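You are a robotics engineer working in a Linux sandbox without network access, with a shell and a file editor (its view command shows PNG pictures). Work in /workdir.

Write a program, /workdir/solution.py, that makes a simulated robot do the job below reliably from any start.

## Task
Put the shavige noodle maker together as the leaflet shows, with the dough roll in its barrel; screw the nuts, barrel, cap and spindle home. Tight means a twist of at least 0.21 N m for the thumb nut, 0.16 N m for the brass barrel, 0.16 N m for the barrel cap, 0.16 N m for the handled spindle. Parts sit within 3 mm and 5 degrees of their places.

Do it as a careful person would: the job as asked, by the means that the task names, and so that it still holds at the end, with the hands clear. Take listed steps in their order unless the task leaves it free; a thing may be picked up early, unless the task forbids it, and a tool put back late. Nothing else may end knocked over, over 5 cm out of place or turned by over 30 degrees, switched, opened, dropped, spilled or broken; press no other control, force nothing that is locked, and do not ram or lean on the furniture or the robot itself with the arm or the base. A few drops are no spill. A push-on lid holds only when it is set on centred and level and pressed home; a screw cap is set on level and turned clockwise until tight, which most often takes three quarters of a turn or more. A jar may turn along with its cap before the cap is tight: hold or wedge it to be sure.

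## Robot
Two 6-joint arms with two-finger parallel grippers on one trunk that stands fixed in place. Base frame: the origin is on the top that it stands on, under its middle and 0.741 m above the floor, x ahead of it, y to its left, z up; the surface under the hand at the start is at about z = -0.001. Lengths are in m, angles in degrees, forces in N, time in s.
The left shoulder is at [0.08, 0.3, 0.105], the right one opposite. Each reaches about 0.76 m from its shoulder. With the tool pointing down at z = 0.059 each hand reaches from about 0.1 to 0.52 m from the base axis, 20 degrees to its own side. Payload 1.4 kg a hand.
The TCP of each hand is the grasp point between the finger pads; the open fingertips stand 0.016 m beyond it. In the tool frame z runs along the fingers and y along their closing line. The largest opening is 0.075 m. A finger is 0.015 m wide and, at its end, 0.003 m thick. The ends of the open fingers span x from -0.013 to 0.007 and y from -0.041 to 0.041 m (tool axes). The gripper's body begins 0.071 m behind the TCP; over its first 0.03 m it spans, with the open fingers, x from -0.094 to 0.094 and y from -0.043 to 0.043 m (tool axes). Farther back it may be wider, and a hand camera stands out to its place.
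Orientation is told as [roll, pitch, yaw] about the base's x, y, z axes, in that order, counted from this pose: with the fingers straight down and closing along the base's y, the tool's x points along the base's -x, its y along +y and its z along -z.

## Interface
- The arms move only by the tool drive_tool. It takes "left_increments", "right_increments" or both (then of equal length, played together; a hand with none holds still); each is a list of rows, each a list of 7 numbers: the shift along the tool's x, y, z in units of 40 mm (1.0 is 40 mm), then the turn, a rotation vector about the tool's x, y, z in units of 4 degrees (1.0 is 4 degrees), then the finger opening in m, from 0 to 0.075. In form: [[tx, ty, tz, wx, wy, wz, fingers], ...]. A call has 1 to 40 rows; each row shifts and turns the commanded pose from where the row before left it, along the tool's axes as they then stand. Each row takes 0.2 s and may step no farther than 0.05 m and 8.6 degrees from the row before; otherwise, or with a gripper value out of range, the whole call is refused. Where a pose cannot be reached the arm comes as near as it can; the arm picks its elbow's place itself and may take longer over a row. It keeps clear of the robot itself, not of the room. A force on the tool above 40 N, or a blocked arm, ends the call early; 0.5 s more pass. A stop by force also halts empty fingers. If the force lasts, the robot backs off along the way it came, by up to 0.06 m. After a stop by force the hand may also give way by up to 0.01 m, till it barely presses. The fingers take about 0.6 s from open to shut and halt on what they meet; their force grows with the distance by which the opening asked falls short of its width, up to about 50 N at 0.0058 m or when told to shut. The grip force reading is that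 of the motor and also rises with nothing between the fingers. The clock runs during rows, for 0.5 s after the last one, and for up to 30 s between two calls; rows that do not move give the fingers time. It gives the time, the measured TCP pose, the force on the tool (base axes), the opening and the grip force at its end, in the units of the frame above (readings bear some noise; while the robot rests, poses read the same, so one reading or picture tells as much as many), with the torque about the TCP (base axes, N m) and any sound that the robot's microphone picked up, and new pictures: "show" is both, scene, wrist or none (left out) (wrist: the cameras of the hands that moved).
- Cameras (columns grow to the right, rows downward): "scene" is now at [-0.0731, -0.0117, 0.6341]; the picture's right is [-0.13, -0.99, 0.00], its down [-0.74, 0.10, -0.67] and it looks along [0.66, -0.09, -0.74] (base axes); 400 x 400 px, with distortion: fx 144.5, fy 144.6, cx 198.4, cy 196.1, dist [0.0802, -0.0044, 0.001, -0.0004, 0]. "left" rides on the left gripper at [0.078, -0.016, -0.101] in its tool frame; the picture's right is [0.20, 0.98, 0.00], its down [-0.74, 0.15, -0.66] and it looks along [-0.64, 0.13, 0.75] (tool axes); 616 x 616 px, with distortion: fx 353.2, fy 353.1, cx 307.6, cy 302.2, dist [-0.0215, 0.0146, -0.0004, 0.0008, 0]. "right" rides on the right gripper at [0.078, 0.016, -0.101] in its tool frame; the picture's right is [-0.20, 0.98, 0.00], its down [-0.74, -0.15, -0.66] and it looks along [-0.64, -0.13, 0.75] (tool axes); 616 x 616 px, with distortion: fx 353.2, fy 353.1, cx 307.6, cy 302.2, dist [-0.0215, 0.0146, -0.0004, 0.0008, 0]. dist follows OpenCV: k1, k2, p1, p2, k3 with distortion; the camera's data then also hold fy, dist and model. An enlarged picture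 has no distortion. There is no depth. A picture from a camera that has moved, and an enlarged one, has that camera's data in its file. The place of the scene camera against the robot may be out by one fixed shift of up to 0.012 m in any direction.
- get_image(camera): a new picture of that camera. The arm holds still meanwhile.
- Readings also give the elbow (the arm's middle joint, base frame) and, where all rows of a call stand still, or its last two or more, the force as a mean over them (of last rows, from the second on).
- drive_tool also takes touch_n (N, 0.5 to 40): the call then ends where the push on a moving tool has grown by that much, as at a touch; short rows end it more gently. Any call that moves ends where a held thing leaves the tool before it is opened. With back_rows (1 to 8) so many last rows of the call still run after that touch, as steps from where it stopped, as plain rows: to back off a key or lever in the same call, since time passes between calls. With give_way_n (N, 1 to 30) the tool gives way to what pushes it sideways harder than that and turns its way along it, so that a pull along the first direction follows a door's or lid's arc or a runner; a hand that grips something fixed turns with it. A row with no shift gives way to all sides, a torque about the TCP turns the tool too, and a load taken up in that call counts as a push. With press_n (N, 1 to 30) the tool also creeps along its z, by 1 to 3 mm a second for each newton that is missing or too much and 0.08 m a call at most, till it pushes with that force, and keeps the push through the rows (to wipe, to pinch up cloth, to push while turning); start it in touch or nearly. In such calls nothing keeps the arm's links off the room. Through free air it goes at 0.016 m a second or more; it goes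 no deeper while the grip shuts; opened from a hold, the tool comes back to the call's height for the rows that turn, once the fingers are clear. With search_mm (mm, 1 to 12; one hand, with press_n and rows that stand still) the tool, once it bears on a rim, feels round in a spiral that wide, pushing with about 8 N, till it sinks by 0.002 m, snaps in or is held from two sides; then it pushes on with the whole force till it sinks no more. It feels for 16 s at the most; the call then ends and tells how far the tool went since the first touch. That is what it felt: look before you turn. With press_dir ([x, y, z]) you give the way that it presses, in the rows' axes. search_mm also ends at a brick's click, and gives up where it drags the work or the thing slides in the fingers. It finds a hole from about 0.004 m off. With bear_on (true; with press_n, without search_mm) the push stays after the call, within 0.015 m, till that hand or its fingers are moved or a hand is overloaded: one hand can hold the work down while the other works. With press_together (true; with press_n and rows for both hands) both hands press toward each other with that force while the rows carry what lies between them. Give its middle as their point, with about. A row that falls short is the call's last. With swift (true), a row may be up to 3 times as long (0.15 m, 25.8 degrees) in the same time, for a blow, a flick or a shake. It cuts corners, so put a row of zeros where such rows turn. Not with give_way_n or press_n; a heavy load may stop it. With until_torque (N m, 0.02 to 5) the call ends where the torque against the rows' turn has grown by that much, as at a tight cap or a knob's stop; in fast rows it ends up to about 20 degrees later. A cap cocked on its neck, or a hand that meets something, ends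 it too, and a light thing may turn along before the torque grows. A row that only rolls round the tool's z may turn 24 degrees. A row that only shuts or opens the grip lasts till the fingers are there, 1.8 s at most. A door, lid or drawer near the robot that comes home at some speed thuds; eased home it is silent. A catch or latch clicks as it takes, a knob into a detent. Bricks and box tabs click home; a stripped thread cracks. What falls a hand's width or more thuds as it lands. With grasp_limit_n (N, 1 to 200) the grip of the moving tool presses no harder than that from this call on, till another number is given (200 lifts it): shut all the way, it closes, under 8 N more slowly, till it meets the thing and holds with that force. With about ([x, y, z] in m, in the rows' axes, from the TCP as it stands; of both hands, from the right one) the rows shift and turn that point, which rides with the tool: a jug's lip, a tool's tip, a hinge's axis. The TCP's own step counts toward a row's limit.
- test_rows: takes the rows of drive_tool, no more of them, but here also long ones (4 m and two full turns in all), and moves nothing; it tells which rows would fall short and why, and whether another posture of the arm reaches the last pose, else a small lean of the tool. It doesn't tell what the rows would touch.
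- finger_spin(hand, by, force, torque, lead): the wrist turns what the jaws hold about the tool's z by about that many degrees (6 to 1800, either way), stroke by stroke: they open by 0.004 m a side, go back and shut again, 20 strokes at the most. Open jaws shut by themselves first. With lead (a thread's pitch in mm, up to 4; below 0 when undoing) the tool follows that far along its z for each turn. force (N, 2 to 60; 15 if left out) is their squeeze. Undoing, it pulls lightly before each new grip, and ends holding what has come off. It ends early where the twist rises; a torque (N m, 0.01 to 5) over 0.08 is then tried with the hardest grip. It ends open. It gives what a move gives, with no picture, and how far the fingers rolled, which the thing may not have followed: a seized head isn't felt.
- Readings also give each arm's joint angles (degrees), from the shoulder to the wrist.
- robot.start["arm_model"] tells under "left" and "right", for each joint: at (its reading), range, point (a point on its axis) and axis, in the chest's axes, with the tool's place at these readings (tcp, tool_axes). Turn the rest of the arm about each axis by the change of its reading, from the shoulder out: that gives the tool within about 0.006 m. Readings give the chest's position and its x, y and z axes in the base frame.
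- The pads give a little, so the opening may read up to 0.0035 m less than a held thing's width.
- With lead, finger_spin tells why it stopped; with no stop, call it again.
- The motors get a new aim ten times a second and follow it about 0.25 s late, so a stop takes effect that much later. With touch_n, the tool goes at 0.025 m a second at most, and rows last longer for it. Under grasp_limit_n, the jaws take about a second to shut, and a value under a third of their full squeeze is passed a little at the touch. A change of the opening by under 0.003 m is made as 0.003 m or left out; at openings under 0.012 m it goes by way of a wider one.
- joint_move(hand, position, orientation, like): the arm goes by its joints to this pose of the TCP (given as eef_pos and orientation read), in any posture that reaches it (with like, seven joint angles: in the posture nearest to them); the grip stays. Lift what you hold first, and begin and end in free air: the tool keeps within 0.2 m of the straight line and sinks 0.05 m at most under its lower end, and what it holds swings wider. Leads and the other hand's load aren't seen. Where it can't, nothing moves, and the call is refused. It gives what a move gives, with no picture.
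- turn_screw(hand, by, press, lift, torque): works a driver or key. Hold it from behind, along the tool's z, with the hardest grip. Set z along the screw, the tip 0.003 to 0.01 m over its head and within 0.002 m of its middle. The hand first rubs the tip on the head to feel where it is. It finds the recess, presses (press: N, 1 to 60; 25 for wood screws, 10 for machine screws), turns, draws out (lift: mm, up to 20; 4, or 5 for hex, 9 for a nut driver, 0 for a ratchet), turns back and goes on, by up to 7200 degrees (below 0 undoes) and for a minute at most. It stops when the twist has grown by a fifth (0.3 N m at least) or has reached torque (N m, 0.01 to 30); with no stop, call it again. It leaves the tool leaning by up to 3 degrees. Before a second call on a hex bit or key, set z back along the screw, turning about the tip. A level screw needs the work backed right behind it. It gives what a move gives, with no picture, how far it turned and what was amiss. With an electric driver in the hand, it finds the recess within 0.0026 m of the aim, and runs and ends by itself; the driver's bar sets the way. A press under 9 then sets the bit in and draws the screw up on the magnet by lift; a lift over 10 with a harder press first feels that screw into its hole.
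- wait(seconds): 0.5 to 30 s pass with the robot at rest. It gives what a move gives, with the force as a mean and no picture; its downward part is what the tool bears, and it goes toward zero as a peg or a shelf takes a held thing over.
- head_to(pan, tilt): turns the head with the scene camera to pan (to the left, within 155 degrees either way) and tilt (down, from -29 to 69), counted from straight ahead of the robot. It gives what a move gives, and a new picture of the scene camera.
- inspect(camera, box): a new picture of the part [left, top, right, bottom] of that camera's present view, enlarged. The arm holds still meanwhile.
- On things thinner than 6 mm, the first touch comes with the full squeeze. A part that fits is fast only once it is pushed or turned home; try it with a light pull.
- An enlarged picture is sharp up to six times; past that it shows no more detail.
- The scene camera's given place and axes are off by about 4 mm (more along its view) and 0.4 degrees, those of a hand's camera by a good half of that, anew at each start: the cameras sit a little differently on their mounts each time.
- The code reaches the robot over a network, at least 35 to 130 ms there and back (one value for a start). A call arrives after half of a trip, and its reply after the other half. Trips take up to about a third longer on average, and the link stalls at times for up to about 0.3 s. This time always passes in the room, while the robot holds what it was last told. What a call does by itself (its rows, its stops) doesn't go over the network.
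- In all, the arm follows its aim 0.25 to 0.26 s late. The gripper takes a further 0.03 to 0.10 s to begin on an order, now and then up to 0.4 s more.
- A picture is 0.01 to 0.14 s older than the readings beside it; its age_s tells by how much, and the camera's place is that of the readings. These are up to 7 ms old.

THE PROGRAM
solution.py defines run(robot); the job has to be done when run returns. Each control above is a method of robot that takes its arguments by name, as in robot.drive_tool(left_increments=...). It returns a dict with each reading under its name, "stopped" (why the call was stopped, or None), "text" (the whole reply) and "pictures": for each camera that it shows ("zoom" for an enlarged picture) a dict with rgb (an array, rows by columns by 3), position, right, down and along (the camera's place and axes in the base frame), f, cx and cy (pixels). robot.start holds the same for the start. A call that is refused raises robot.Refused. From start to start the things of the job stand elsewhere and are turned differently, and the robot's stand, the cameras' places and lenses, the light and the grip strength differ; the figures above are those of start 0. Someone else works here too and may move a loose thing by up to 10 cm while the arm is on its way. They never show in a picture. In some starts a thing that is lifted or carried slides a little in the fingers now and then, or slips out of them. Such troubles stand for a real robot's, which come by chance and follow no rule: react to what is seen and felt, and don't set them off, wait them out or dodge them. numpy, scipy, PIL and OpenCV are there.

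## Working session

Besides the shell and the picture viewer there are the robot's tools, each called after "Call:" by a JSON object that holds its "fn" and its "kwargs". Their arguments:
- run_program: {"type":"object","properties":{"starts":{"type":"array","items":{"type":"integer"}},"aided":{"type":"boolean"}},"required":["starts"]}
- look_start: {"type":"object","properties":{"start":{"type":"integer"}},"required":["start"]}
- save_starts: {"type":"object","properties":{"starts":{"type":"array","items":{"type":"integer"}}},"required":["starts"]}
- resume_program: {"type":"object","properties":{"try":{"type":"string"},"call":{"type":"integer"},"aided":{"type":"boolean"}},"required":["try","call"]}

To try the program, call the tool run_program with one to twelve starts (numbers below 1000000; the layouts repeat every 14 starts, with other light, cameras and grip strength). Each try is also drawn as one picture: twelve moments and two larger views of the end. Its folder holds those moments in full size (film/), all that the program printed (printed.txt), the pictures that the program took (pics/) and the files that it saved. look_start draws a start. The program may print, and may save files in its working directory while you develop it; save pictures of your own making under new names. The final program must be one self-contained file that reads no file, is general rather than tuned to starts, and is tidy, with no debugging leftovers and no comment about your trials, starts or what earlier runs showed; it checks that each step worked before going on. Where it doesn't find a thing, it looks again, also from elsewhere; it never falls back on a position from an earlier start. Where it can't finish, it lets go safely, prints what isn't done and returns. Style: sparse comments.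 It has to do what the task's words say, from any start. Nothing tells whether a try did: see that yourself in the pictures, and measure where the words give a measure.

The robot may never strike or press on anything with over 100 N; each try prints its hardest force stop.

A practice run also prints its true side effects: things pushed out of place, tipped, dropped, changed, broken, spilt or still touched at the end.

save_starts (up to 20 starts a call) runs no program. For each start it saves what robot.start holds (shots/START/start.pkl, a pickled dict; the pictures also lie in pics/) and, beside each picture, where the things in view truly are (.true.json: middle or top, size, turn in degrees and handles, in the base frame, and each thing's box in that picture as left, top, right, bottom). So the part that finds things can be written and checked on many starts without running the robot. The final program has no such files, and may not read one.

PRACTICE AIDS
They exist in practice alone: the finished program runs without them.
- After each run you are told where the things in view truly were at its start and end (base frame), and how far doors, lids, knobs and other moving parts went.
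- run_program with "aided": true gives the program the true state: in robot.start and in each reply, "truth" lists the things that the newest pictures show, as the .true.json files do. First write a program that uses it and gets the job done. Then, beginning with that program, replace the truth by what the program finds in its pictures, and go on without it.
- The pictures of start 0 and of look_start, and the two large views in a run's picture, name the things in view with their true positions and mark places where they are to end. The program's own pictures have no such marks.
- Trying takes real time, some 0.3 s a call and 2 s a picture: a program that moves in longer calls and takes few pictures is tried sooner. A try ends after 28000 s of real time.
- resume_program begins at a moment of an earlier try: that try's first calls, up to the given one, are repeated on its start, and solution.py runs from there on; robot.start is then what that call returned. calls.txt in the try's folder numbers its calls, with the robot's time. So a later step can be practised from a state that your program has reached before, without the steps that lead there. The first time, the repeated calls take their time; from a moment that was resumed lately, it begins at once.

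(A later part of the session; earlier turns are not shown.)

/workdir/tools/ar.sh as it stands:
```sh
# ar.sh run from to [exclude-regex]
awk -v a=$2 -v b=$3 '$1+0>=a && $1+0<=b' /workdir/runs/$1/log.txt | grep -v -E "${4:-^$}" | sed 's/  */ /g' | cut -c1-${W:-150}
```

Call:
{"fn": "run_program", "kwargs": {"starts": [206,207,208,209,210,211]}}

```text
start 206: the program ran to its end; ended at 1503 s after 1008 calls; force stops 0; side effects: none; picture: runs/068_start206/film.png
truly, at the start (base frame, m): steel catch cup middle [0.058, -0.578, 0.007], turned -86.0 degrees; teak leg middle [0.243, -0.066, 0.022], turned 138.0 degrees; teak leg middle [0.42, -0.02, 0.022], turned -164.0 degrees; teak leg middle [0.222, -0.191, 0.022], turned 34.0 degrees; three-armed collar middle [0.424, -0.134, 0.002], turned -13.0 degrees; noodle sieve middle [0.211, -0.526, -0.002], turned 36.0 degrees; steamed dough roll middle [0.446, -0.312, 0.01], turned -173.0 degrees; teak piston middle [0.16, -0.649, 0.005], turned -163.0 degrees; thumb nut middle [0.251, -0.015, 0.0], turned 111.0 degrees; thumb nut middle [0.168, -0.1, 0.0], turned -85.0 degrees; thumb nut middle [0.155, -0.446, 0.0], turned -122.0 degrees; brass barrel middle [0.321, -0.475, 0.029], turned 100.0 degrees; barrel cap middle [0.291, -0.581, 0.012], turned 82.0 degrees; handled spindle middle [0.405, -0.646, 0.03], turned -2.0 degrees; chilli powder cup middle [0.411, 0.215, 0.012], turned 88.0 degrees; round spice tin middle [0.341, 0.372, 0.025], turned -92.0 degrees
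truly, at the end (base frame, m): steel catch cup middle [0.324, -0.336, 0.019], turned -142.0 degrees; teak leg middle [0.287, -0.391, 0.034], turned 60.0 degrees; teak leg middle [0.389, -0.34, 0.034], turned 139.0 degrees; teak leg middle [0.294, -0.277, 0.034], turned 31.0 degrees; three-armed collar middle [0.34, -0.337, 0.074], turned -94.0 degrees; thumb nut middle [0.294, -0.277, 0.08], turned 29.0 degrees; thumb nut middle [0.286, -0.391, 0.08], turned 177.0 degrees; thumb nut middle [0.389, -0.34, 0.08], turned -70.0 degrees; brass barrel middle [0.324, -0.336, 0.11], turned 127.0 degrees; barrel cap middle [0.324, -0.336, 0.156], turned 119.0 degrees; handled spindle middle [0.324, -0.336, 0.194], turned 10.0 degrees; round spice tin middle [0.341, 0.372, 0.025], turned -92.0 degrees; mustard seed cup middle [0.251, 0.22, 0.012], turned 88.0 degrees; cardamom cup middle [0.331, 0.218, 0.012], turned 88.0 degrees; chilli powder cup middle [0.411, 0.215, 0.012], turned 88.0 degrees; cumin cup middle [0.249, 0.14, 0.012], turned 88.0 degrees
The noodle maker is put together.
real 2226 cpu 174 500168
90 147s TROUBLE the cup is not where it was
138 207s TROUBLE injected drop
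502 820s TROUBLE stopped in row 2 (right hand): the held thing left the tool; the commanded pose is now the me
529 860s TROUBLE injected drop
682 1050s TROUBLE the piston does not sit right
770 1190s TROUBLE the spindle is not where it was
837 1286s TROUBLE injected drop

start 207: the program ran to its end; ended at 1600 s after 1035 calls; force stops 0; side effects: none; picture: runs/068_start207/film.png
truly, at the start (base frame, m): steel catch cup middle [0.176, -0.49, 0.009], turned 120.0 degrees; teak leg middle [0.286, 0.098, 0.024], turned -2.0 degrees; teak leg middle [0.134, -0.023, 0.024], turned -104.0 degrees; teak leg middle [0.449, -0.311, 0.024], turned -131.0 degrees; three-armed collar middle [0.361, -0.027, 0.004], turned 173.0 degrees; noodle sieve middle [0.232, -0.577, 0.0], turned 56.0 degrees; steamed dough roll middle [0.461, -0.172, 0.012], turned 125.0 degrees; thumb nut middle [0.155, -0.153, 0.002], turned 40.0 degrees; thumb nut middle [0.177, 0.073, 0.002], turned 39.0 degrees; thumb nut middle [0.215, -0.091, 0.002], turned -159.0 degrees; brass barrel middle [0.367, -0.407, 0.021], turned -36.0 degrees; barrel cap middle [0.38, -0.526, 0.014], turned 56.0 degrees; handled spindle middle [0.589, -0.537, 0.004], turned 148.0 degrees; chilli powder cup middle [0.411, 0.313, 0.014], turned 89.0 degrees; cardamom cup middle [0.331, 0.314, 0.014], turned 89.0 degrees; window cup lid middle [0.41, 0.233, 0.004], turned 89.0 degrees
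truly, at the end (base frame, m): steel catch cup middle [0.33, -0.24, 0.021], turned -179.0 degrees; teak leg middle [0.296, -0.183, 0.036], turned -33.0 degrees; teak leg middle [0.295, -0.297, 0.036], turned -175.0 degrees; three-armed collar middle [0.32, -0.255, 0.076], turned 149.0 degrees; thumb nut middle [0.295, -0.297, 0.082], turned -8.0 degrees; thumb nut middle [0.297, -0.183, 0.082], turned 154.0 degrees; brass barrel middle [0.328, -0.241, 0.111], turned 176.0 degrees; barrel cap middle [0.328, -0.241, 0.157], turned 98.0 degrees; handled spindle middle [0.328, -0.241, 0.196], turned 38.0 degrees; mustard seed cup middle [0.251, 0.315, 0.014], turned 89.0 degrees; cardamom cup middle [0.331, 0.314, 0.014], turned 89.0 degrees; round spice tin middle [0.337, 0.469, 0.027], turned -91.0 degrees; cumin cup middle [0.25, 0.235, 0.014], turned 89.0 degrees; tiffin tin middle [0.044, -0.726, 0.017], turned 89.0 degrees; chilli powder cup middle [0.411, 0.313, 0.014], turned 89.0 degrees; turmeric cup middle [0.33, 0.234, 0.014], turned 89.0 degrees
The noodle maker is put together.
real 2395 cpu 216 526592
145 230s TROUBLE injected drop
515 847s TROUBLE the barrel is not where it was
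556 910s TROUBLE the barrel has been moved
602 978s TROUBLE the barrel is not where it was
727 1166s TROUBLE injected drop

start 208: the program ran to its end; ended at 1417 s after 1009 calls; force stops 0; side effects: none; picture: runs/068_start208/film.png
truly, at the start (base frame, m): steel catch cup middle [0.139, -0.522, 0.009], turned -31.0 degrees; teak leg middle [0.293, -0.008, 0.024], turned 102.0 degrees; teak leg middle [0.233, 0.074, 0.024], turned -154.0 degrees; teak leg middle [0.16, -0.233, 0.024], turned -124.0 degrees; three-armed collar middle [0.411, -0.047, 0.004], turned 98.0 degrees; noodle sieve middle [0.234, -0.376, 0.0], turned -176.0 degrees; steamed dough roll middle [0.23, -0.52, 0.012], turned -89.0 degrees; teak piston middle [0.465, -0.315, 0.007], turned -122.0 degrees; thumb nut middle [0.082, -0.132, 0.002], turned 31.0 degrees; thumb nut middle [0.215, -0.065, 0.002], turned -28.0 degrees; thumb nut middle [0.162, -0.053, 0.002], turned -157.0 degrees; barrel cap middle [0.376, -0.514, 0.015], turned -17.0 degrees; handled spindle middle [0.568, -0.515, 0.033], turned -150.0 degrees; chilli powder cup middle [0.383, 0.316, 0.014], turned 90.0 degrees; window cup lid middle [0.383, 0.236, 0.004], turned 90.0 degrees; window cup lid middle [0.463, 0.316, 0.004], turned 90.0 degrees
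truly, at the end (base frame, m): steel catch cup middle [0.308, -0.239, 0.021], turned 39.0 degrees; teak leg middle [0.275, -0.296, 0.036], turned 41.0 degrees; teak leg middle [0.374, -0.239, 0.036], turned 157.0 degrees; teak leg middle [0.275, -0.181, 0.036], turned 36.0 degrees; three-armed collar middle [0.301, -0.224, 0.076], turned 30.0 degrees; thumb nut middle [0.275, -0.296, 0.082], turned -35.0 degrees; thumb nut middle [0.275, -0.181, 0.082], turned 145.0 degrees; brass barrel middle [0.309, -0.239, 0.112], turned -110.0 degrees; barrel cap middle [0.309, -0.239, 0.158], turned 20.0 degrees; handled spindle middle [0.309, -0.239, 0.196], turned -139.0 degrees
The noodle maker is put together.
real 2220 cpu 122 465748
180 280s TROUBLE injected drop
581 922s TROUBLE injected drop
643 996s TROUBLE the piston does not sit right
673 1021s TROUBLE the piston does not sit right
745 1081s TROUBLE the piston does not sit right

start 209: the program ran to its end; ended at 2304 s after 1243 calls; force stops 0; side effects: none; picture: runs/068_start209/film.png
truly, at the start (base frame, m): steel catch cup middle [0.302, -0.189, 0.006], turned -46.0 degrees; teak leg middle [0.33, 0.176, 0.021], turned 22.0 degrees; teak leg middle [0.391, -0.21, 0.021], turned 65.0 degrees; three-armed collar middle [0.434, 0.181, 0.001], turned -77.0 degrees; noodle sieve middle [0.196, -0.256, -0.003], turned -53.0 degrees; steamed dough roll middle [0.494, -0.188, 0.013], turned 97.0 degrees; teak piston middle [0.285, -0.28, 0.003], turned 88.0 degrees; thumb nut middle [0.376, 0.302, -0.001], turned -164.0 degrees; thumb nut middle [0.185, 0.092, -0.001], turned 114.0 degrees; thumb nut middle [0.167, 0.218, -0.001], turned -8.0 degrees; brass barrel middle [0.153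, -0.1, 0.018], turned -21.0 degrees; barrel cap middle [0.467, -0.39, 0.011], turned -142.0 degrees; handled spindle middle [0.617, -0.304, 0.001], turned 84.0 degrees; window cup lid middle [0.394, 0.375, 0.001], turned 93.0 degrees; masoor dal cup middle [0.314, 0.371, 0.011], turned 93.0 degrees; spindle holder middle [0.51, -0.29, 0.009], turned 93.0 degrees
truly, at the end (base frame, m): steel catch cup middle [0.34, -0.024, 0.018], turned 7.0 degrees; teak leg middle [0.305, 0.032, 0.033], turned -56.0 degrees; teak leg middle [0.405, -0.021, 0.033], turned -4.0 degrees; teak leg middle [0.31, -0.082, 0.033], turned 105.0 degrees; three-armed collar middle [0.357, -0.024, 0.073], turned -87.0 degrees; thumb nut middle [0.304, 0.032, 0.079], turned -171.0 degrees; thumb nut middle [0.31, -0.082, 0.079], turned 122.0 degrees; brass barrel middle [0.34, -0.024, 0.108], turned -138.0 degrees; barrel cap middle [0.34, -0.024, 0.154], turned -26.0 degrees; handled spindle middle [0.34, -0.024, 0.193], turned 102.0 degrees; tiffin tin middle [0.095, -0.676, 0.014], turned 93.0 degrees; tiffin tin middle [0.087, -0.526, 0.014], turned 93.0 degrees
The noodle maker is put together.
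real 2855 cpu 329 535920
104 193s TROUBLE stopped in row 6 (right hand): the held thing left the tool; the commanded pose is now the me
262 400s TROUBLE injected drop
491 832s TROUBLE the nut is not where it was
898 1761s TROUBLE the piston does not sit right
929 1801s TROUBLE stopped in row 4 (right hand): the held thing left the tool; the commanded pose is now the m
986 1884s TROUBLE injected drop

start 210: the program ran to its end; ended at 1496 s after 935 calls; force stops 0; side effects: none; picture: runs/068_start210/film.png
truly, at the start (base frame, m): steel catch cup middle [0.34, -0.192, 0.006], turned 87.0 degrees; teak leg middle [0.177, 0.008, 0.021], turned 170.0 degrees; teak leg middle [0.254, 0.278, 0.021], turned -34.0 degrees; teak leg middle [0.476, 0.079, 0.021], turned -93.0 degrees; three-armed collar middle [0.462, 0.184, 0.001], turned 80.0 degrees; noodle sieve middle [0.323, -0.452, -0.003], turned -163.0 degrees; steamed dough roll middle [0.482, -0.155, 0.011], turned 80.0 degrees; teak piston middle [0.398, -0.321, 0.003], turned 92.0 degrees; thumb nut middle [0.19, 0.081, -0.001], turned 49.0 degrees; thumb nut middle [0.323, 0.135, -0.001], turned 34.0 degrees; thumb nut middle [0.204, -0.104, -0.001], turned -110.0 degrees; brass barrel middle [0.5, -0.427, 0.018], turned -151.0 degrees; barrel cap middle [0.149, -0.191, 0.011], turned -68.0 degrees; handled spindle middle [0.192, -0.314, 0.001], turned -76.0 degrees; masoor dal cup middle [0.345, 0.345, 0.011], turned 87.0 degrees; window cup lid middle [0.425, 0.341, 0.001], turned 87.0 degrees
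truly, at the end (base frame, m): steel catch cup middle [0.329, -0.049, 0.018], turned 64.0 degrees; teak leg middle [0.292, -0.105, 0.032], turned 137.0 degrees; teak leg middle [0.299, 0.01, 0.032], turned -107.0 degrees; teak leg middle [0.395, -0.053, 0.032], turned -109.0 degrees; three-armed collar middle [0.321, -0.034, 0.072], turned 26.0 degrees; thumb nut middle [0.292, -0.105, 0.078], turned 0.0 degrees; thumb nut middle [0.299, 0.009, 0.078], turned 0.0 degrees; brass barrel middle [0.329, -0.049, 0.108], turned 26.0 degrees; barrel cap middle [0.329, -0.049, 0.154], turned 0.0 degrees; handled spindle middle [0.329, -0.049, 0.193], turned 7.0 degrees; tiffin tin middle [0.015, -0.672, 0.014], turned 87.0 degrees; tiffin tin middle [0.023, -0.522, 0.014], turned 87.0 degrees
The noodle maker is put together.
real 2147 cpu 156 461060
472 805s TROUBLE injected drop
645 1055s TROUBLE the piston does not sit right
761 1254s TROUBLE injected drop

start 211: the program ran to its end; ended at 1604 s after 1066 calls; force stops 0; side effects: none; picture: runs/068_start211/film.png
truly, at the start (base frame, m): steel catch cup middle [0.254, -0.679, 0.008], turned 79.0 degrees; teak leg middle [0.469, 0.001, 0.023], turned 70.0 degrees; teak leg middle [0.101, 0.047, 0.023], turned 174.0 degrees; teak leg middle [0.191, -0.098, 0.023], turned -171.0 degrees; three-armed collar middle [0.391, -0.118, 0.003], turned 96.0 degrees; steamed dough roll middle [0.462, -0.484, 0.013], turned 149.0 degrees; teak piston middle [0.51, -0.654, 0.006], turned 124.0 degrees; thumb nut middle [0.192, -0.224, 0.001], turned 6.0 degrees; thumb nut middle [0.235, -0.035, 0.001], turned -108.0 degrees; thumb nut middle [0.296, 0.015, 0.001], turned 26.0 degrees; brass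 barrel middle [0.309, -0.558, 0.02], turned 155.0 degrees; barrel cap middle [0.614, -0.607, 0.014], turned 11.0 degrees; handled spindle middle [0.469, -0.578, 0.003], turned -167.0 degrees; chilli powder cup middle [0.397, 0.255, 0.013], turned 94.0 degrees; cardamom cup middle [0.317, 0.25, 0.013], turned 94.0 degrees; window cup lid middle [0.477, 0.26, 0.003], turned 94.0 degrees
truly, at the end (base frame, m): steel catch cup middle [0.357, -0.303, 0.02], turned 143.0 degrees; teak leg middle [0.423, -0.3, 0.035], turned 37.0 degrees; teak leg middle [0.32, -0.248, 0.035], turned -154.0 degrees; teak leg middle [0.326, -0.362, 0.035], turned 118.0 degrees; three-armed collar middle [0.349, -0.289, 0.075], turned 33.0 degrees; thumb nut middle [0.423, -0.299, 0.081], turned -74.0 degrees; thumb nut middle [0.327, -0.362, 0.081], turned 157.0 degrees; thumb nut middle [0.321, -0.248, 0.081], turned -25.0 degrees; brass barrel middle [0.358, -0.303, 0.111], turned 106.0 degrees; barrel cap middle [0.358, -0.303, 0.157], turned 56.0 degrees; handled spindle middle [0.358, -0.303, 0.195], turned 74.0 degrees; round spice tin middle [0.313, 0.405, 0.026], turned -86.0 degrees; cardamom cup middle [0.317, 0.25, 0.013], turned 94.0 degrees; mustard seed cup middle [0.238, 0.245, 0.013], turned 94.0 degrees; chilli powder cup middle [0.397, 0.255, 0.013], turned 94.0 degrees; turmeric cup middle [0.322, 0.17, 0.013], turned 94.0 degrees
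The noodle maker is put together.
real 2372 cpu 187 522796
360 586s TROUBLE injected drop
639 1039s TROUBLE injected drop
724 1137s TROUBLE injected drop
815 1251s TROUBLE the piston does not sit right
```

```bash
cd /workdir; sh tools/ar.sh 068_start207 510 650 "arrived|held|target|align"; echo ------; sh tools/ar.sh 068_start209 260 720 "arrived|held|target|align|stroke|strain|examined|miss|gauge|enter|lowered|height|wind|shut|off seat"
```

```text
510 840s lowered [-0.65 -1.23 -0.24 0.1 0.18 0. ] [6.4 1. 3.1]
513 843s gauge sieve score 0.87 seen 1.00 [ 0.44 0.43 0.81 -0.24 0.07 -0. ]
513 843s off seat sieve [0.51 0.35 0.81] 0.25
513 843s SAVE 9
513 843s STEP 9 barrel
513 843s move barrel goal 1 lean 82.5 49.0 cost 2.18 0.07 8.45 0.0
515 847s check barrel score 0.48 seen 1.00 [-3.76 2.19 -0.98 0.82 3.15 -0.69]
515 847s TROUBLE the barrel is not where it was
548 873s found barrel 0.98 [ 377.51 -405.27 19.38] [ 0.82 -0.57 -0.04]
550 881s examined barrel score 0.52 seen 1.00 [-1.31 0.94 0.41 0.29 0.49 -1.09]
552 886s examined barrel score 0.29 seen 1.00 [-0.76 1.46 -2.03 0.67 0.97 0.02]
552 886s identify barrel 11.38 [ 374.76 -404.74 15.21] 94.06 [-5. -6. 11. 11. -4. -5.]
552 886s move barrel goal 1 lean 82.5 49.0 cost 8.23 0.07 8.45 0.0
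554 908s check barrel score 0.51 seen 1.00 [-0.86 0.62 1.74 0.8 1.12 0.46]
556 910s check barrel score 0.48 seen 1.00 [-0.61 0.44 1.58 -7.39 3.82 0.3 ]
556 910s TROUBLE the barrel has been moved
596 943s found barrel 0.8 [ 367.65 -397.08 28.59] [-0.02 0.08 1. ]
598 951s examined barrel score 0.11 seen 1.00 [-0.73 0.01 0.25 -0.5 0.27 -0.03]
600 955s examined barrel score 0.09 seen 1.00 [ 1.08 -0.47 0.09 -0.42 0.02 -0.01]
600 955s identify barrel 12.38 [ 374.74 -405.31 15.1 ] 94.02 [-6. -6. 12. 11. -3. -5.]
600 955s move barrel stop 1 lean 97.5 49.0 cost 0.87 0.09 0.59 15.42
602 978s check barrel score 0.49 seen 1.00 [ 0.16 -0.01 3.72 0.85 0.51 0.07]
602 978s TROUBLE the barrel is not where it was
637 1006s found barrel 0.82 [ 367.59 -396.68 28.88] [-0.02 0.09 1. ]
639 1014s examined barrel score 0.11 seen 1.00 [-1. 0.65 0.02 0.35 0.35 -0.03]
641 1018s examined barrel score 0.09 seen 1.00 [-0.09 -0.18 0.03 -0.27 0.77 -0.07]
641 1018s identify barrel 11.79 [ 374.71 -405.26 15.07] 94.03 [-6. -6. 12. 12. -4. -5.]
641 1018s move barrel stop 1 lean 112.5 49.0 cost 1.28 0.1 1.14 15.51
643 1040s check barrel score 0.51 seen 1.00 [ 0.39 0.37 2.43 -1.58 1.2 0.26]
645 1042s check barrel score 0.58 seen 1.00 [-0.93 -0.11 1.65 0.64 0.21 0.05]
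645 1042s miss [-0.35 -1.31 4.13 0.08 0.27 -0.07]
646 1044s miss [ 0.25 0.22 0.01 0.37 -0.43 0.13]
647 1046s shut 48.2
------
262 400s TROUBLE injected drop
301 440s found nut 1.32 [306.41 -90.66 7.5 ] [-0.32 -0.95 -0.03]
305 458s identify nut 9.38 [318.46 -81.42 17.97] 89.81 [ 4. 2. 1. 1. 2. 9. -0. 1.]
305 458s move nut goal 0 lean 7.5 27.0 cost 0.66 0.21 0.44 0.0
309 481s check nut score 0.86 seen 1.00 [-1.2 0.55 0.75 -0.14 -0.1 0. ]
311 483s check nut score 0.88 seen 1.00 [-0.4 0.75 0.1 0.14 0.06 0. ]
379 623s SAVE 6
379 623s STEP 6 nut
379 623s move nut goal 0 lean 22.5 27.0 cost 0.69 0.23 1.2 0.0
382 630s check nut score 0.91 seen 1.00 [-0.76 0.07 0.73 -0.32 0.13 -0. ]
384 632s check nut score 0.86 seen 1.00 [ 0.33 0.78 -0.54 0.09 0.02 0. ]
486 807s SAVE 7
486 807s STEP 7 nut
486 807s move nut goal 1 lean -37.5 27.0 cost 5.39 3.21 7.21 0.0
491 832s check nut score 0.36 seen 0.50 [-11.33 1.38 -3.33 -17.02 -0.09 -0.26]
491 832s TROUBLE the nut is not where it was
532 877s found nut 1.12 [313.25 51.75 8.24] [-0.22 0.98 -0. ]
540 912s identify nut 3.53 [301.95 34.39 4.92] 167.51 [-0. 0. -1. 1. 3. 3. 1. 4.]
540 912s found nut 1.04 [318.1 58.48 7.14] [ 0.26 -0.96 0.01]
544 925s identify nut 2.44 [302.72 43.66 12.88] 57.97 [ 2. -4. -1. 2. 0. -2. 0. -2.]
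544 925s found nut 1.0 [ 451.47 -180.37 5.59] [ 0.73 -0.03 0.68]
550 951s identify nut 0.25 [ 476.42 -178.93 0.71] 41.0 [-0. -3. 0. -1. -1. -4. -4. -3.]
552 958s found nut 0.82 [299.64 -23.21 7.2 ] [-0.99 0.13 -0.01]
556 967s identify nut 2.24 [319.48 -26.44 32.01] 53.09 [ 0. -4. 2. -0. -2. 0. 0. 0.]
556 967s found nut 0.78 [299.93 -22.82 6.72] [-0.99 0.16 -0.02]
560 979s identify nut 1.8 [320.69 -2.29 7.1 ] 27.03 [-1. 2. -0. -1. 2. -0. 1. -0.]
562 989s found nut 0.87 [415.63 27.33 6.96] [-0.91 -0.42 -0.01]
570 1013s identify nut -0.15 [417.52 7.05 3.57] 86.7 [-3. -4. -2. -2. -0. -2. -1. -3.]
570 1013s found nut 0.83 [351.78 -44.54 6.77] [-0.5 0.86 -0. ]
576 1039s identify nut 2.36 [358.48 -18.79 21.05] 92.8 [ 1. 0. 0. -1. 2. 0. -2. 0.]
576 1039s found nut 0.73 [ 463.92 -189.94 7.56] [ 0.9 0.44 -0.02]
580 1052s identify nut 3.61 [ 494.92 -193.97 11.35] 91.0 [ 1. 1. 1. 1. -1. 4. 1. -1.]
582 1062s found nut 0.84 [145.91 -74.3 7.28] [0.36 0.93 0. ]
586 1077s identify nut 0.33 [145.91 -74.3 1.27] 0.0 [ 0. 0. -0. -1. 0. -1. 0. -0.]
586 1077s found nut 0.84 [164.6 -86.34 8.03] [0.08 1. 0.01]
592 1088s identify nut 1.78 [183.07 -97.47 8.16] 87.31 [1. 1. 1. 1. 2. 0. 1. 0.]
592 1088s found nut 0.75 [349.88 -46.79 7.3 ] [ 0.53 -0.85 -0.02]
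596 1096s identify nut 3.84 [338.2 -45.36 12.93] 86.04 [-1. -1. -2. -4. 4. 2. -0. -1.]
598 1103s found nut 0.86 [ 186.9 -645.78 5.01] [ 0.73 -0.15 0.66]
604 1117s identify nut 2.13 [ 185.61 -650.32 1.42] 94.8 [-4. -5. -4. -1. 2. 2. -5. -5.]
604 1117s found nut 0.82 [ 581.47 -1071.07 7.85] [-0.5 -0.52 0.69]
605 1125s identify nut 0 [ 581.47 -1071.07 7.85] 46.29 []
608 1129s found nut 1.06 [197.72 380.54 6.65] [-1. -0.03 -0.03]
612 1136s identify nut 2.84 [212.78 376.47 18.84] 89.56 [-3. -5. -2. -1. -1. 3. -3. -4.]
612 1136s found nut 0.74 [200.6 479.45 6.59] [ 0.89 -0.45 -0.05]
616 1149s identify nut -1.64 [215.41 472.01 12.57] 84.56 [-2. -4. -2. -2. -3. -2. -4. -4.]
616 1149s found nut 0.73 [205.32 391.56 7.69] [ 0.68 -0.74 0. ]
620 1157s identify nut -0.47 [228.66 404.21 9.64] 48.27 [-3. -4. -3. -0. -2. -2. -4. -4.]
624 1176s found nut 1.31 [120.09 -91.45 6.48] [-0.95 0.31 -0.07]
628 1186s identify nut 0.55 [ 122.69 -103.21 4.92] 0.81 [ 1. -1. 0. -0. 0. -1. -1. -2.]
628 1186s found nut 1.08 [ 108.32 -214.44 5.78] [-1. -0.01 -0.05]
638 1228s identify nut 1.87 [ 107.52 -228.24 2.52] 97.51 [-4. -4. -3. 0. 2. -5. -4. -5.]
638 1228s found nut 1.06 [296.95 -12.31 5.03] [ 0.72 -0.13 0.68]
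647 1256s identify nut 1.28 [326.59 -2.63 7.27] 163.53 [-1. 1. 1. -1. -0. -1. 0. 1.]
657 1301s found nut 0.95 [ 621.31 -260.25 4.38] [ 0.73 -0.09 0.67]
661 1310s identify nut 1.93 [ 632.59 -271.67 11.15] 42.82 [-1. -0. 1. 2. -0. -3. -1. -2.]
661 1310s found nut 0.95 [ 503.08 -154.42 7.16] [-0.08 -1. -0.05]
665 1321s identify nut 3.63 [ 534.93 -168.94 0.4 ] 40.6 [ 0. -3. 2. 4. -1. 2. -1. 1.]
665 1321s found nut 0.84 [ 628.42 -315.13 4.31] [ 0.73 -0.08 0.68]
669 1332s identify nut 1.12 [ 635.32 -306.88 4.44] 82.97 [-0. -2. -2. 0. 1. -0. -1. -3.]
675 1352s found nut 0.99 [250.75 263.59 7.44] [-0.99 0.11 0.01]
679 1361s identify nut 13.06 [248.89 265.91 7.7 ] 89.91 [-2. -2. -2. 2. 13. 13. -3. -2.]
679 1361s move nut stop 0 lean -97.5 27.0 cost 0.18 0.44 0.25 27.9
681 1376s check nut score 0.75 seen 1.00 [ 0.62 -0.53 -0.21 1.59 -0.54 0.07]
683 1378s check nut score 0.85 seen 1.00 [-0.25 0.04 0.03 0.74 -0.2 -0.1 ]
690 1388s set down [-0.7 -0.56 -1.09 0.07 0.05 -0.03]
694 1391s check nut score 0.68 seen 1.00 [ 0.31 0.63 0.44 1. -1.42 -0.01]
694 1391s move nut goal 0 lean -45.0 27.0 cost 2.58 0.21 15.19 0.0
696 1404s check nut score 0.80 seen 1.00 [ 0.16 -0.48 -1.23 -1.86 2.74 -0.09]
698 1406s check nut score 0.84 seen 1.00 [ 0.34 0.23 0.31 -1. 1.74 0.26]
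```

```bash
cd /workdir && sh tools/ar.sh 068_start208 575 780 "arrived|held|target|align|miss|examined"
```

```text
576 913s check piston score 0.89 seen 0.95 [-0.07 0.21 -0.09 0.06 0.09 -0. ]
577 914s shut 12.6
581 922s TROUBLE injected drop
616 957s found piston 0.97 [ 481.21 -315.28 7.75] [ 0. -0. 1.]
620 968s identify piston 23.74 [ 481.83 -314.66 6.83] 0.22 [24. 24. -3. 2. 8. 5. 17. 17.]
620 968s move piston goal 1 lean 30.0 14.0 cost 1.55 0.31 2.42 0.0
622 975s check piston score 0.89 seen 1.00 [-0.58 -0.4 -0.5 0.13 0.17 -0. ]
624 977s check piston score 0.84 seen 0.98 [-0.21 0.13 -0.12 -0.09 0.21 -0. ]
625 979s shut 12.6
634 986s enter [ 0.84 -0.76 5.97 1.4 -2.22 -0. ] [-0.4 -1.9 1. ]
635 987s lowered [-0.22 -0.6 1.29 0.32 0.59 -0. ] [1.6 0.6 4.4]
636 988s tamp [-0.97 -0.47 5.5 0. 0.7 -0. ] [1.8 0.7 9.2]
637 989s tamp [-1.06 0.01 -0.51 0.17 -0.5 0. ] [-4.1 1.5 -2.9]
638 990s tamp [-1.14 -0.12 1.45 0.09 -0.27 0. ] [ 1.7 -0.7 2.8]
641 992s gauge piston score 0.86 seen 0.53 [ 0.02 0.51 -0.02 0.41 2.44 0. ]
641 992s off seat piston [ 0.34 0.38 -0.02] 2.48
643 996s gauge piston score 0.87 seen 0.61 [ 0.24 1.03 -0.08 0.68 2.41 -0. ]
643 996s off seat piston [ 0.84 0.64 -0.08] 2.51
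643 996s TROUBLE the piston does not sit right
643 996s move piston goal 1 lean 30.0 14.0 cost 7.31 0.31 2.54 0.0
645 1000s check piston score 0.88 seen 0.48 [ 0.3 0.98 0.45 -0.01 -0.25 0. ]
647 1002s check piston score 0.83 seen 0.42 [-0.36 -0.17 -0.11 -0.03 0.05 -0. ]
649 1004s shut 12.6
664 1012s enter [ 0.2 -0.22 4.31 0.33 -1.27 -0. ] [-0.6 -0.8 0.2]
665 1013s lowered [-0.6 -0.1 1.52 -0.16 0.28 0. ] [3.2 1.2 6. ]
666 1014s tamp [-0.79 0.1 4.27 -0.29 0.79 0. ] [1.6 0.8 7. ]
667 1015s tamp [-0.68 0.57 -2.23 0.31 -0.64 -0. ] [-4.4 0.1 -4. ]
668 1016s tamp [-0.9 0.33 0.58 -0.13 -0.36 0. ] [1.5 1.2 3.7]
671 1018s gauge piston score 0.87 seen 0.53 [ 0.04 0.03 -0.08 0.65 2.47 -0. ]
671 1018s off seat piston [ 0.03 0.04 -0.08] 2.55
673 1021s gauge piston score 0.86 seen 0.70 [ 0.05 0.21 0.11 0.92 2.57 -0. ]
673 1021s off seat piston [-0.02 0.21 0.11] 2.73
673 1021s TROUBLE the piston does not sit right
673 1021s move piston goal 1 lean 52.5 14.0 cost 6.48 0.35 4.2 0.0
675 1025s check piston score 0.89 seen 0.38 [ 0.1 -0.29 -0.22 -0.3 -0.05 -0. ]
677 1027s check piston score 0.81 seen 0.29 [ 9.12 0.5 -0.53 0.01 -0. 0. ]
681 1031s shut 12.6
704 1042s enter [-0.32 -1.9 0.91 1.01 -1.33 -0. ] [-3.6 -3.2 1.8]
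706 1043s enter [-0.32 -0.81 1.45 2.18 -1.23 -0.01] [-1.4 -2.8 3.8]
708 1044s enter [-0.57 -0.42 1.3 3.24 -1.51 -0.02] [-3.7 -0.8 -2.4]
715 1047s enter [-0.55 -0.25 1.71 1.17 -1.8 -0.01] [-3.9 -1.3 4.6]
717 1048s enter [-0.53 -0.29 1.69 1.28 -1.8 -0.01] [-2.1 -2.6 -0.4]
719 1048s enter [-0.53 -0.29 1.55 1.56 -2.21 -0.01] [-3.4 -2. 2.7]
725 1059s side barrel score 0.78 seen 0.87 [-2.54 0.9 -0.77 0.31 -0.52 -0. ]
725 1059s cross piston score 0.71 seen 0.90 [ 0.12 0. -0.4 -0. 0.09 0. ]
725 1059s grip [ 6.23 0.15 -8.79 -0.7 1.36 0.9 ]
727 1059s side barrel score 0.79 seen 0.82 [-2.46 0.71 -2.16 0.43 -0.57 -0. ]
727 1059s cross piston score 0.72 seen 0.88 [ 0.15 0. 0.97 -0. 0.2 0. ]
727 1059s grip [ 5.12 0.13 -9.56 -0.69 1.46 0.9 ]
730 1061s side barrel score 0.80 seen 0.82 [-2.5 0.4 -2.26 0.44 -0.57 -0. ]
730 1061s cross piston score 0.73 seen 0.88 [ 0.3 -0. 1.03 0. 0.12 0. ]
730 1061s grip [ 5.07 0.1 -9.59 -0.68 1.47 0.88]
733 1062s side barrel score 0.72 seen 0.74 [-2.54 0.81 -0.83 0.56 -0.49 -0. ]
733 1062s cross piston score 0.76 seen 0.56 [-5.73 0.02 0.06 -0.01 -1.79 -0. ]
733 1062s grip [ 6.12 1.03 -8.79 -0.51 1.4 0.74]
733 1062s enter [ 0. -1.02 6.57 1.16 -2.2 -0.01] [-0.2 -0.2 0.3]
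734 1063s lowered [-0.88 -1.05 1.39 -0.05 0.5 0. ] [-0.8 2.3 5.1]
735 1064s tamp [-1.43 -1.13 3.63 -0.28 1.27 0. ] [-3.3 -0.4 6.7]
736 1065s tamp [-0.6 -0.15 0.98 -0.33 -1.05 0. ] [-3.2 1.3 -4.2]
737 1066s tamp [-1.23 0.1 1.16 -0.48 -0.06 0. ] [-0.8 1.9 4.8]
742 1077s gauge piston score 0.84 seen 0.37 [-0.48 -0.4 -0.2 0.72 3.04 -0. ]
742 1077s off seat piston [-0.54 -0.31 -0.2 ] 3.13
745 1081s gauge piston score 0.84 seen 0.70 [-0.34 0.01 0.16 1.06 3.2 0. ]
745 1081s off seat piston [-0.33 0.07 0.16] 3.38
745 1081s TROUBLE the piston does not sit right
745 1081s move piston goal 0 lean 52.5 14.0 cost 8.53 0.35 6.04 0.0
750 1099s check piston score 0.86 seen 0.36 [ 1.22 0.97 -1.51 -0.3 -0.15 -0. ]
752 1101s check piston score 0.85 seen 0.30 [ 4.97 -6.08 -0.39 0.57 0.27 -0. ]
756 1105s shut 12.4
765 1110s enter [-0.62 1.33 1.92 0.08 0.26 0. ] [ 4.5 -7.3 5.6]
767 1111s enter [-0.51 1.21 1.97 0.19 0.29 0. ] [ 1.6 -2.7 4.1]
769 1112s enter [-0.48 1.16 2.02 0.36 0.33 0. ] [ 2.3 -4.6 4.4]
778 1116s enter [-0.5 0.73 5.1 -0.55 0.05 0. ] [ 2.7 -6.1 3.4]
779 1117s lowered [-0.87 1.26 0.85 0.14 0.22 0. ] [ 2.1 -4.4 3.7]
780 1118s tamp [-0.95 1.39 1.55 0.6 0.42 -0. ] [ 4.7 -9.1 4.2]
```

```bash
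cd /workdir && ls && wc -l dev/?_*.py
```

```text
bak
built.py
dev
exp.json
inject.json
pics
runs
shots
solution.py
start0
tools
v
    87 dev/a_geom.py
   141 dev/b_solids.py
    41 dev/c_shapes.py
   195 dev/d_vision.py
    76 dev/e_chain.py
    73 dev/f_body.py
   183 dev/g_arm.py
   197 dev/h_bench.py
   118 dev/i_sight.py
   159 dev/j_find.py
   176 dev/k_survey.py
   137 dev/l_plan.py
   270 dev/m_hands.py
   204 dev/n_screw.py
   199 dev/o_job.py
  2256 total
```

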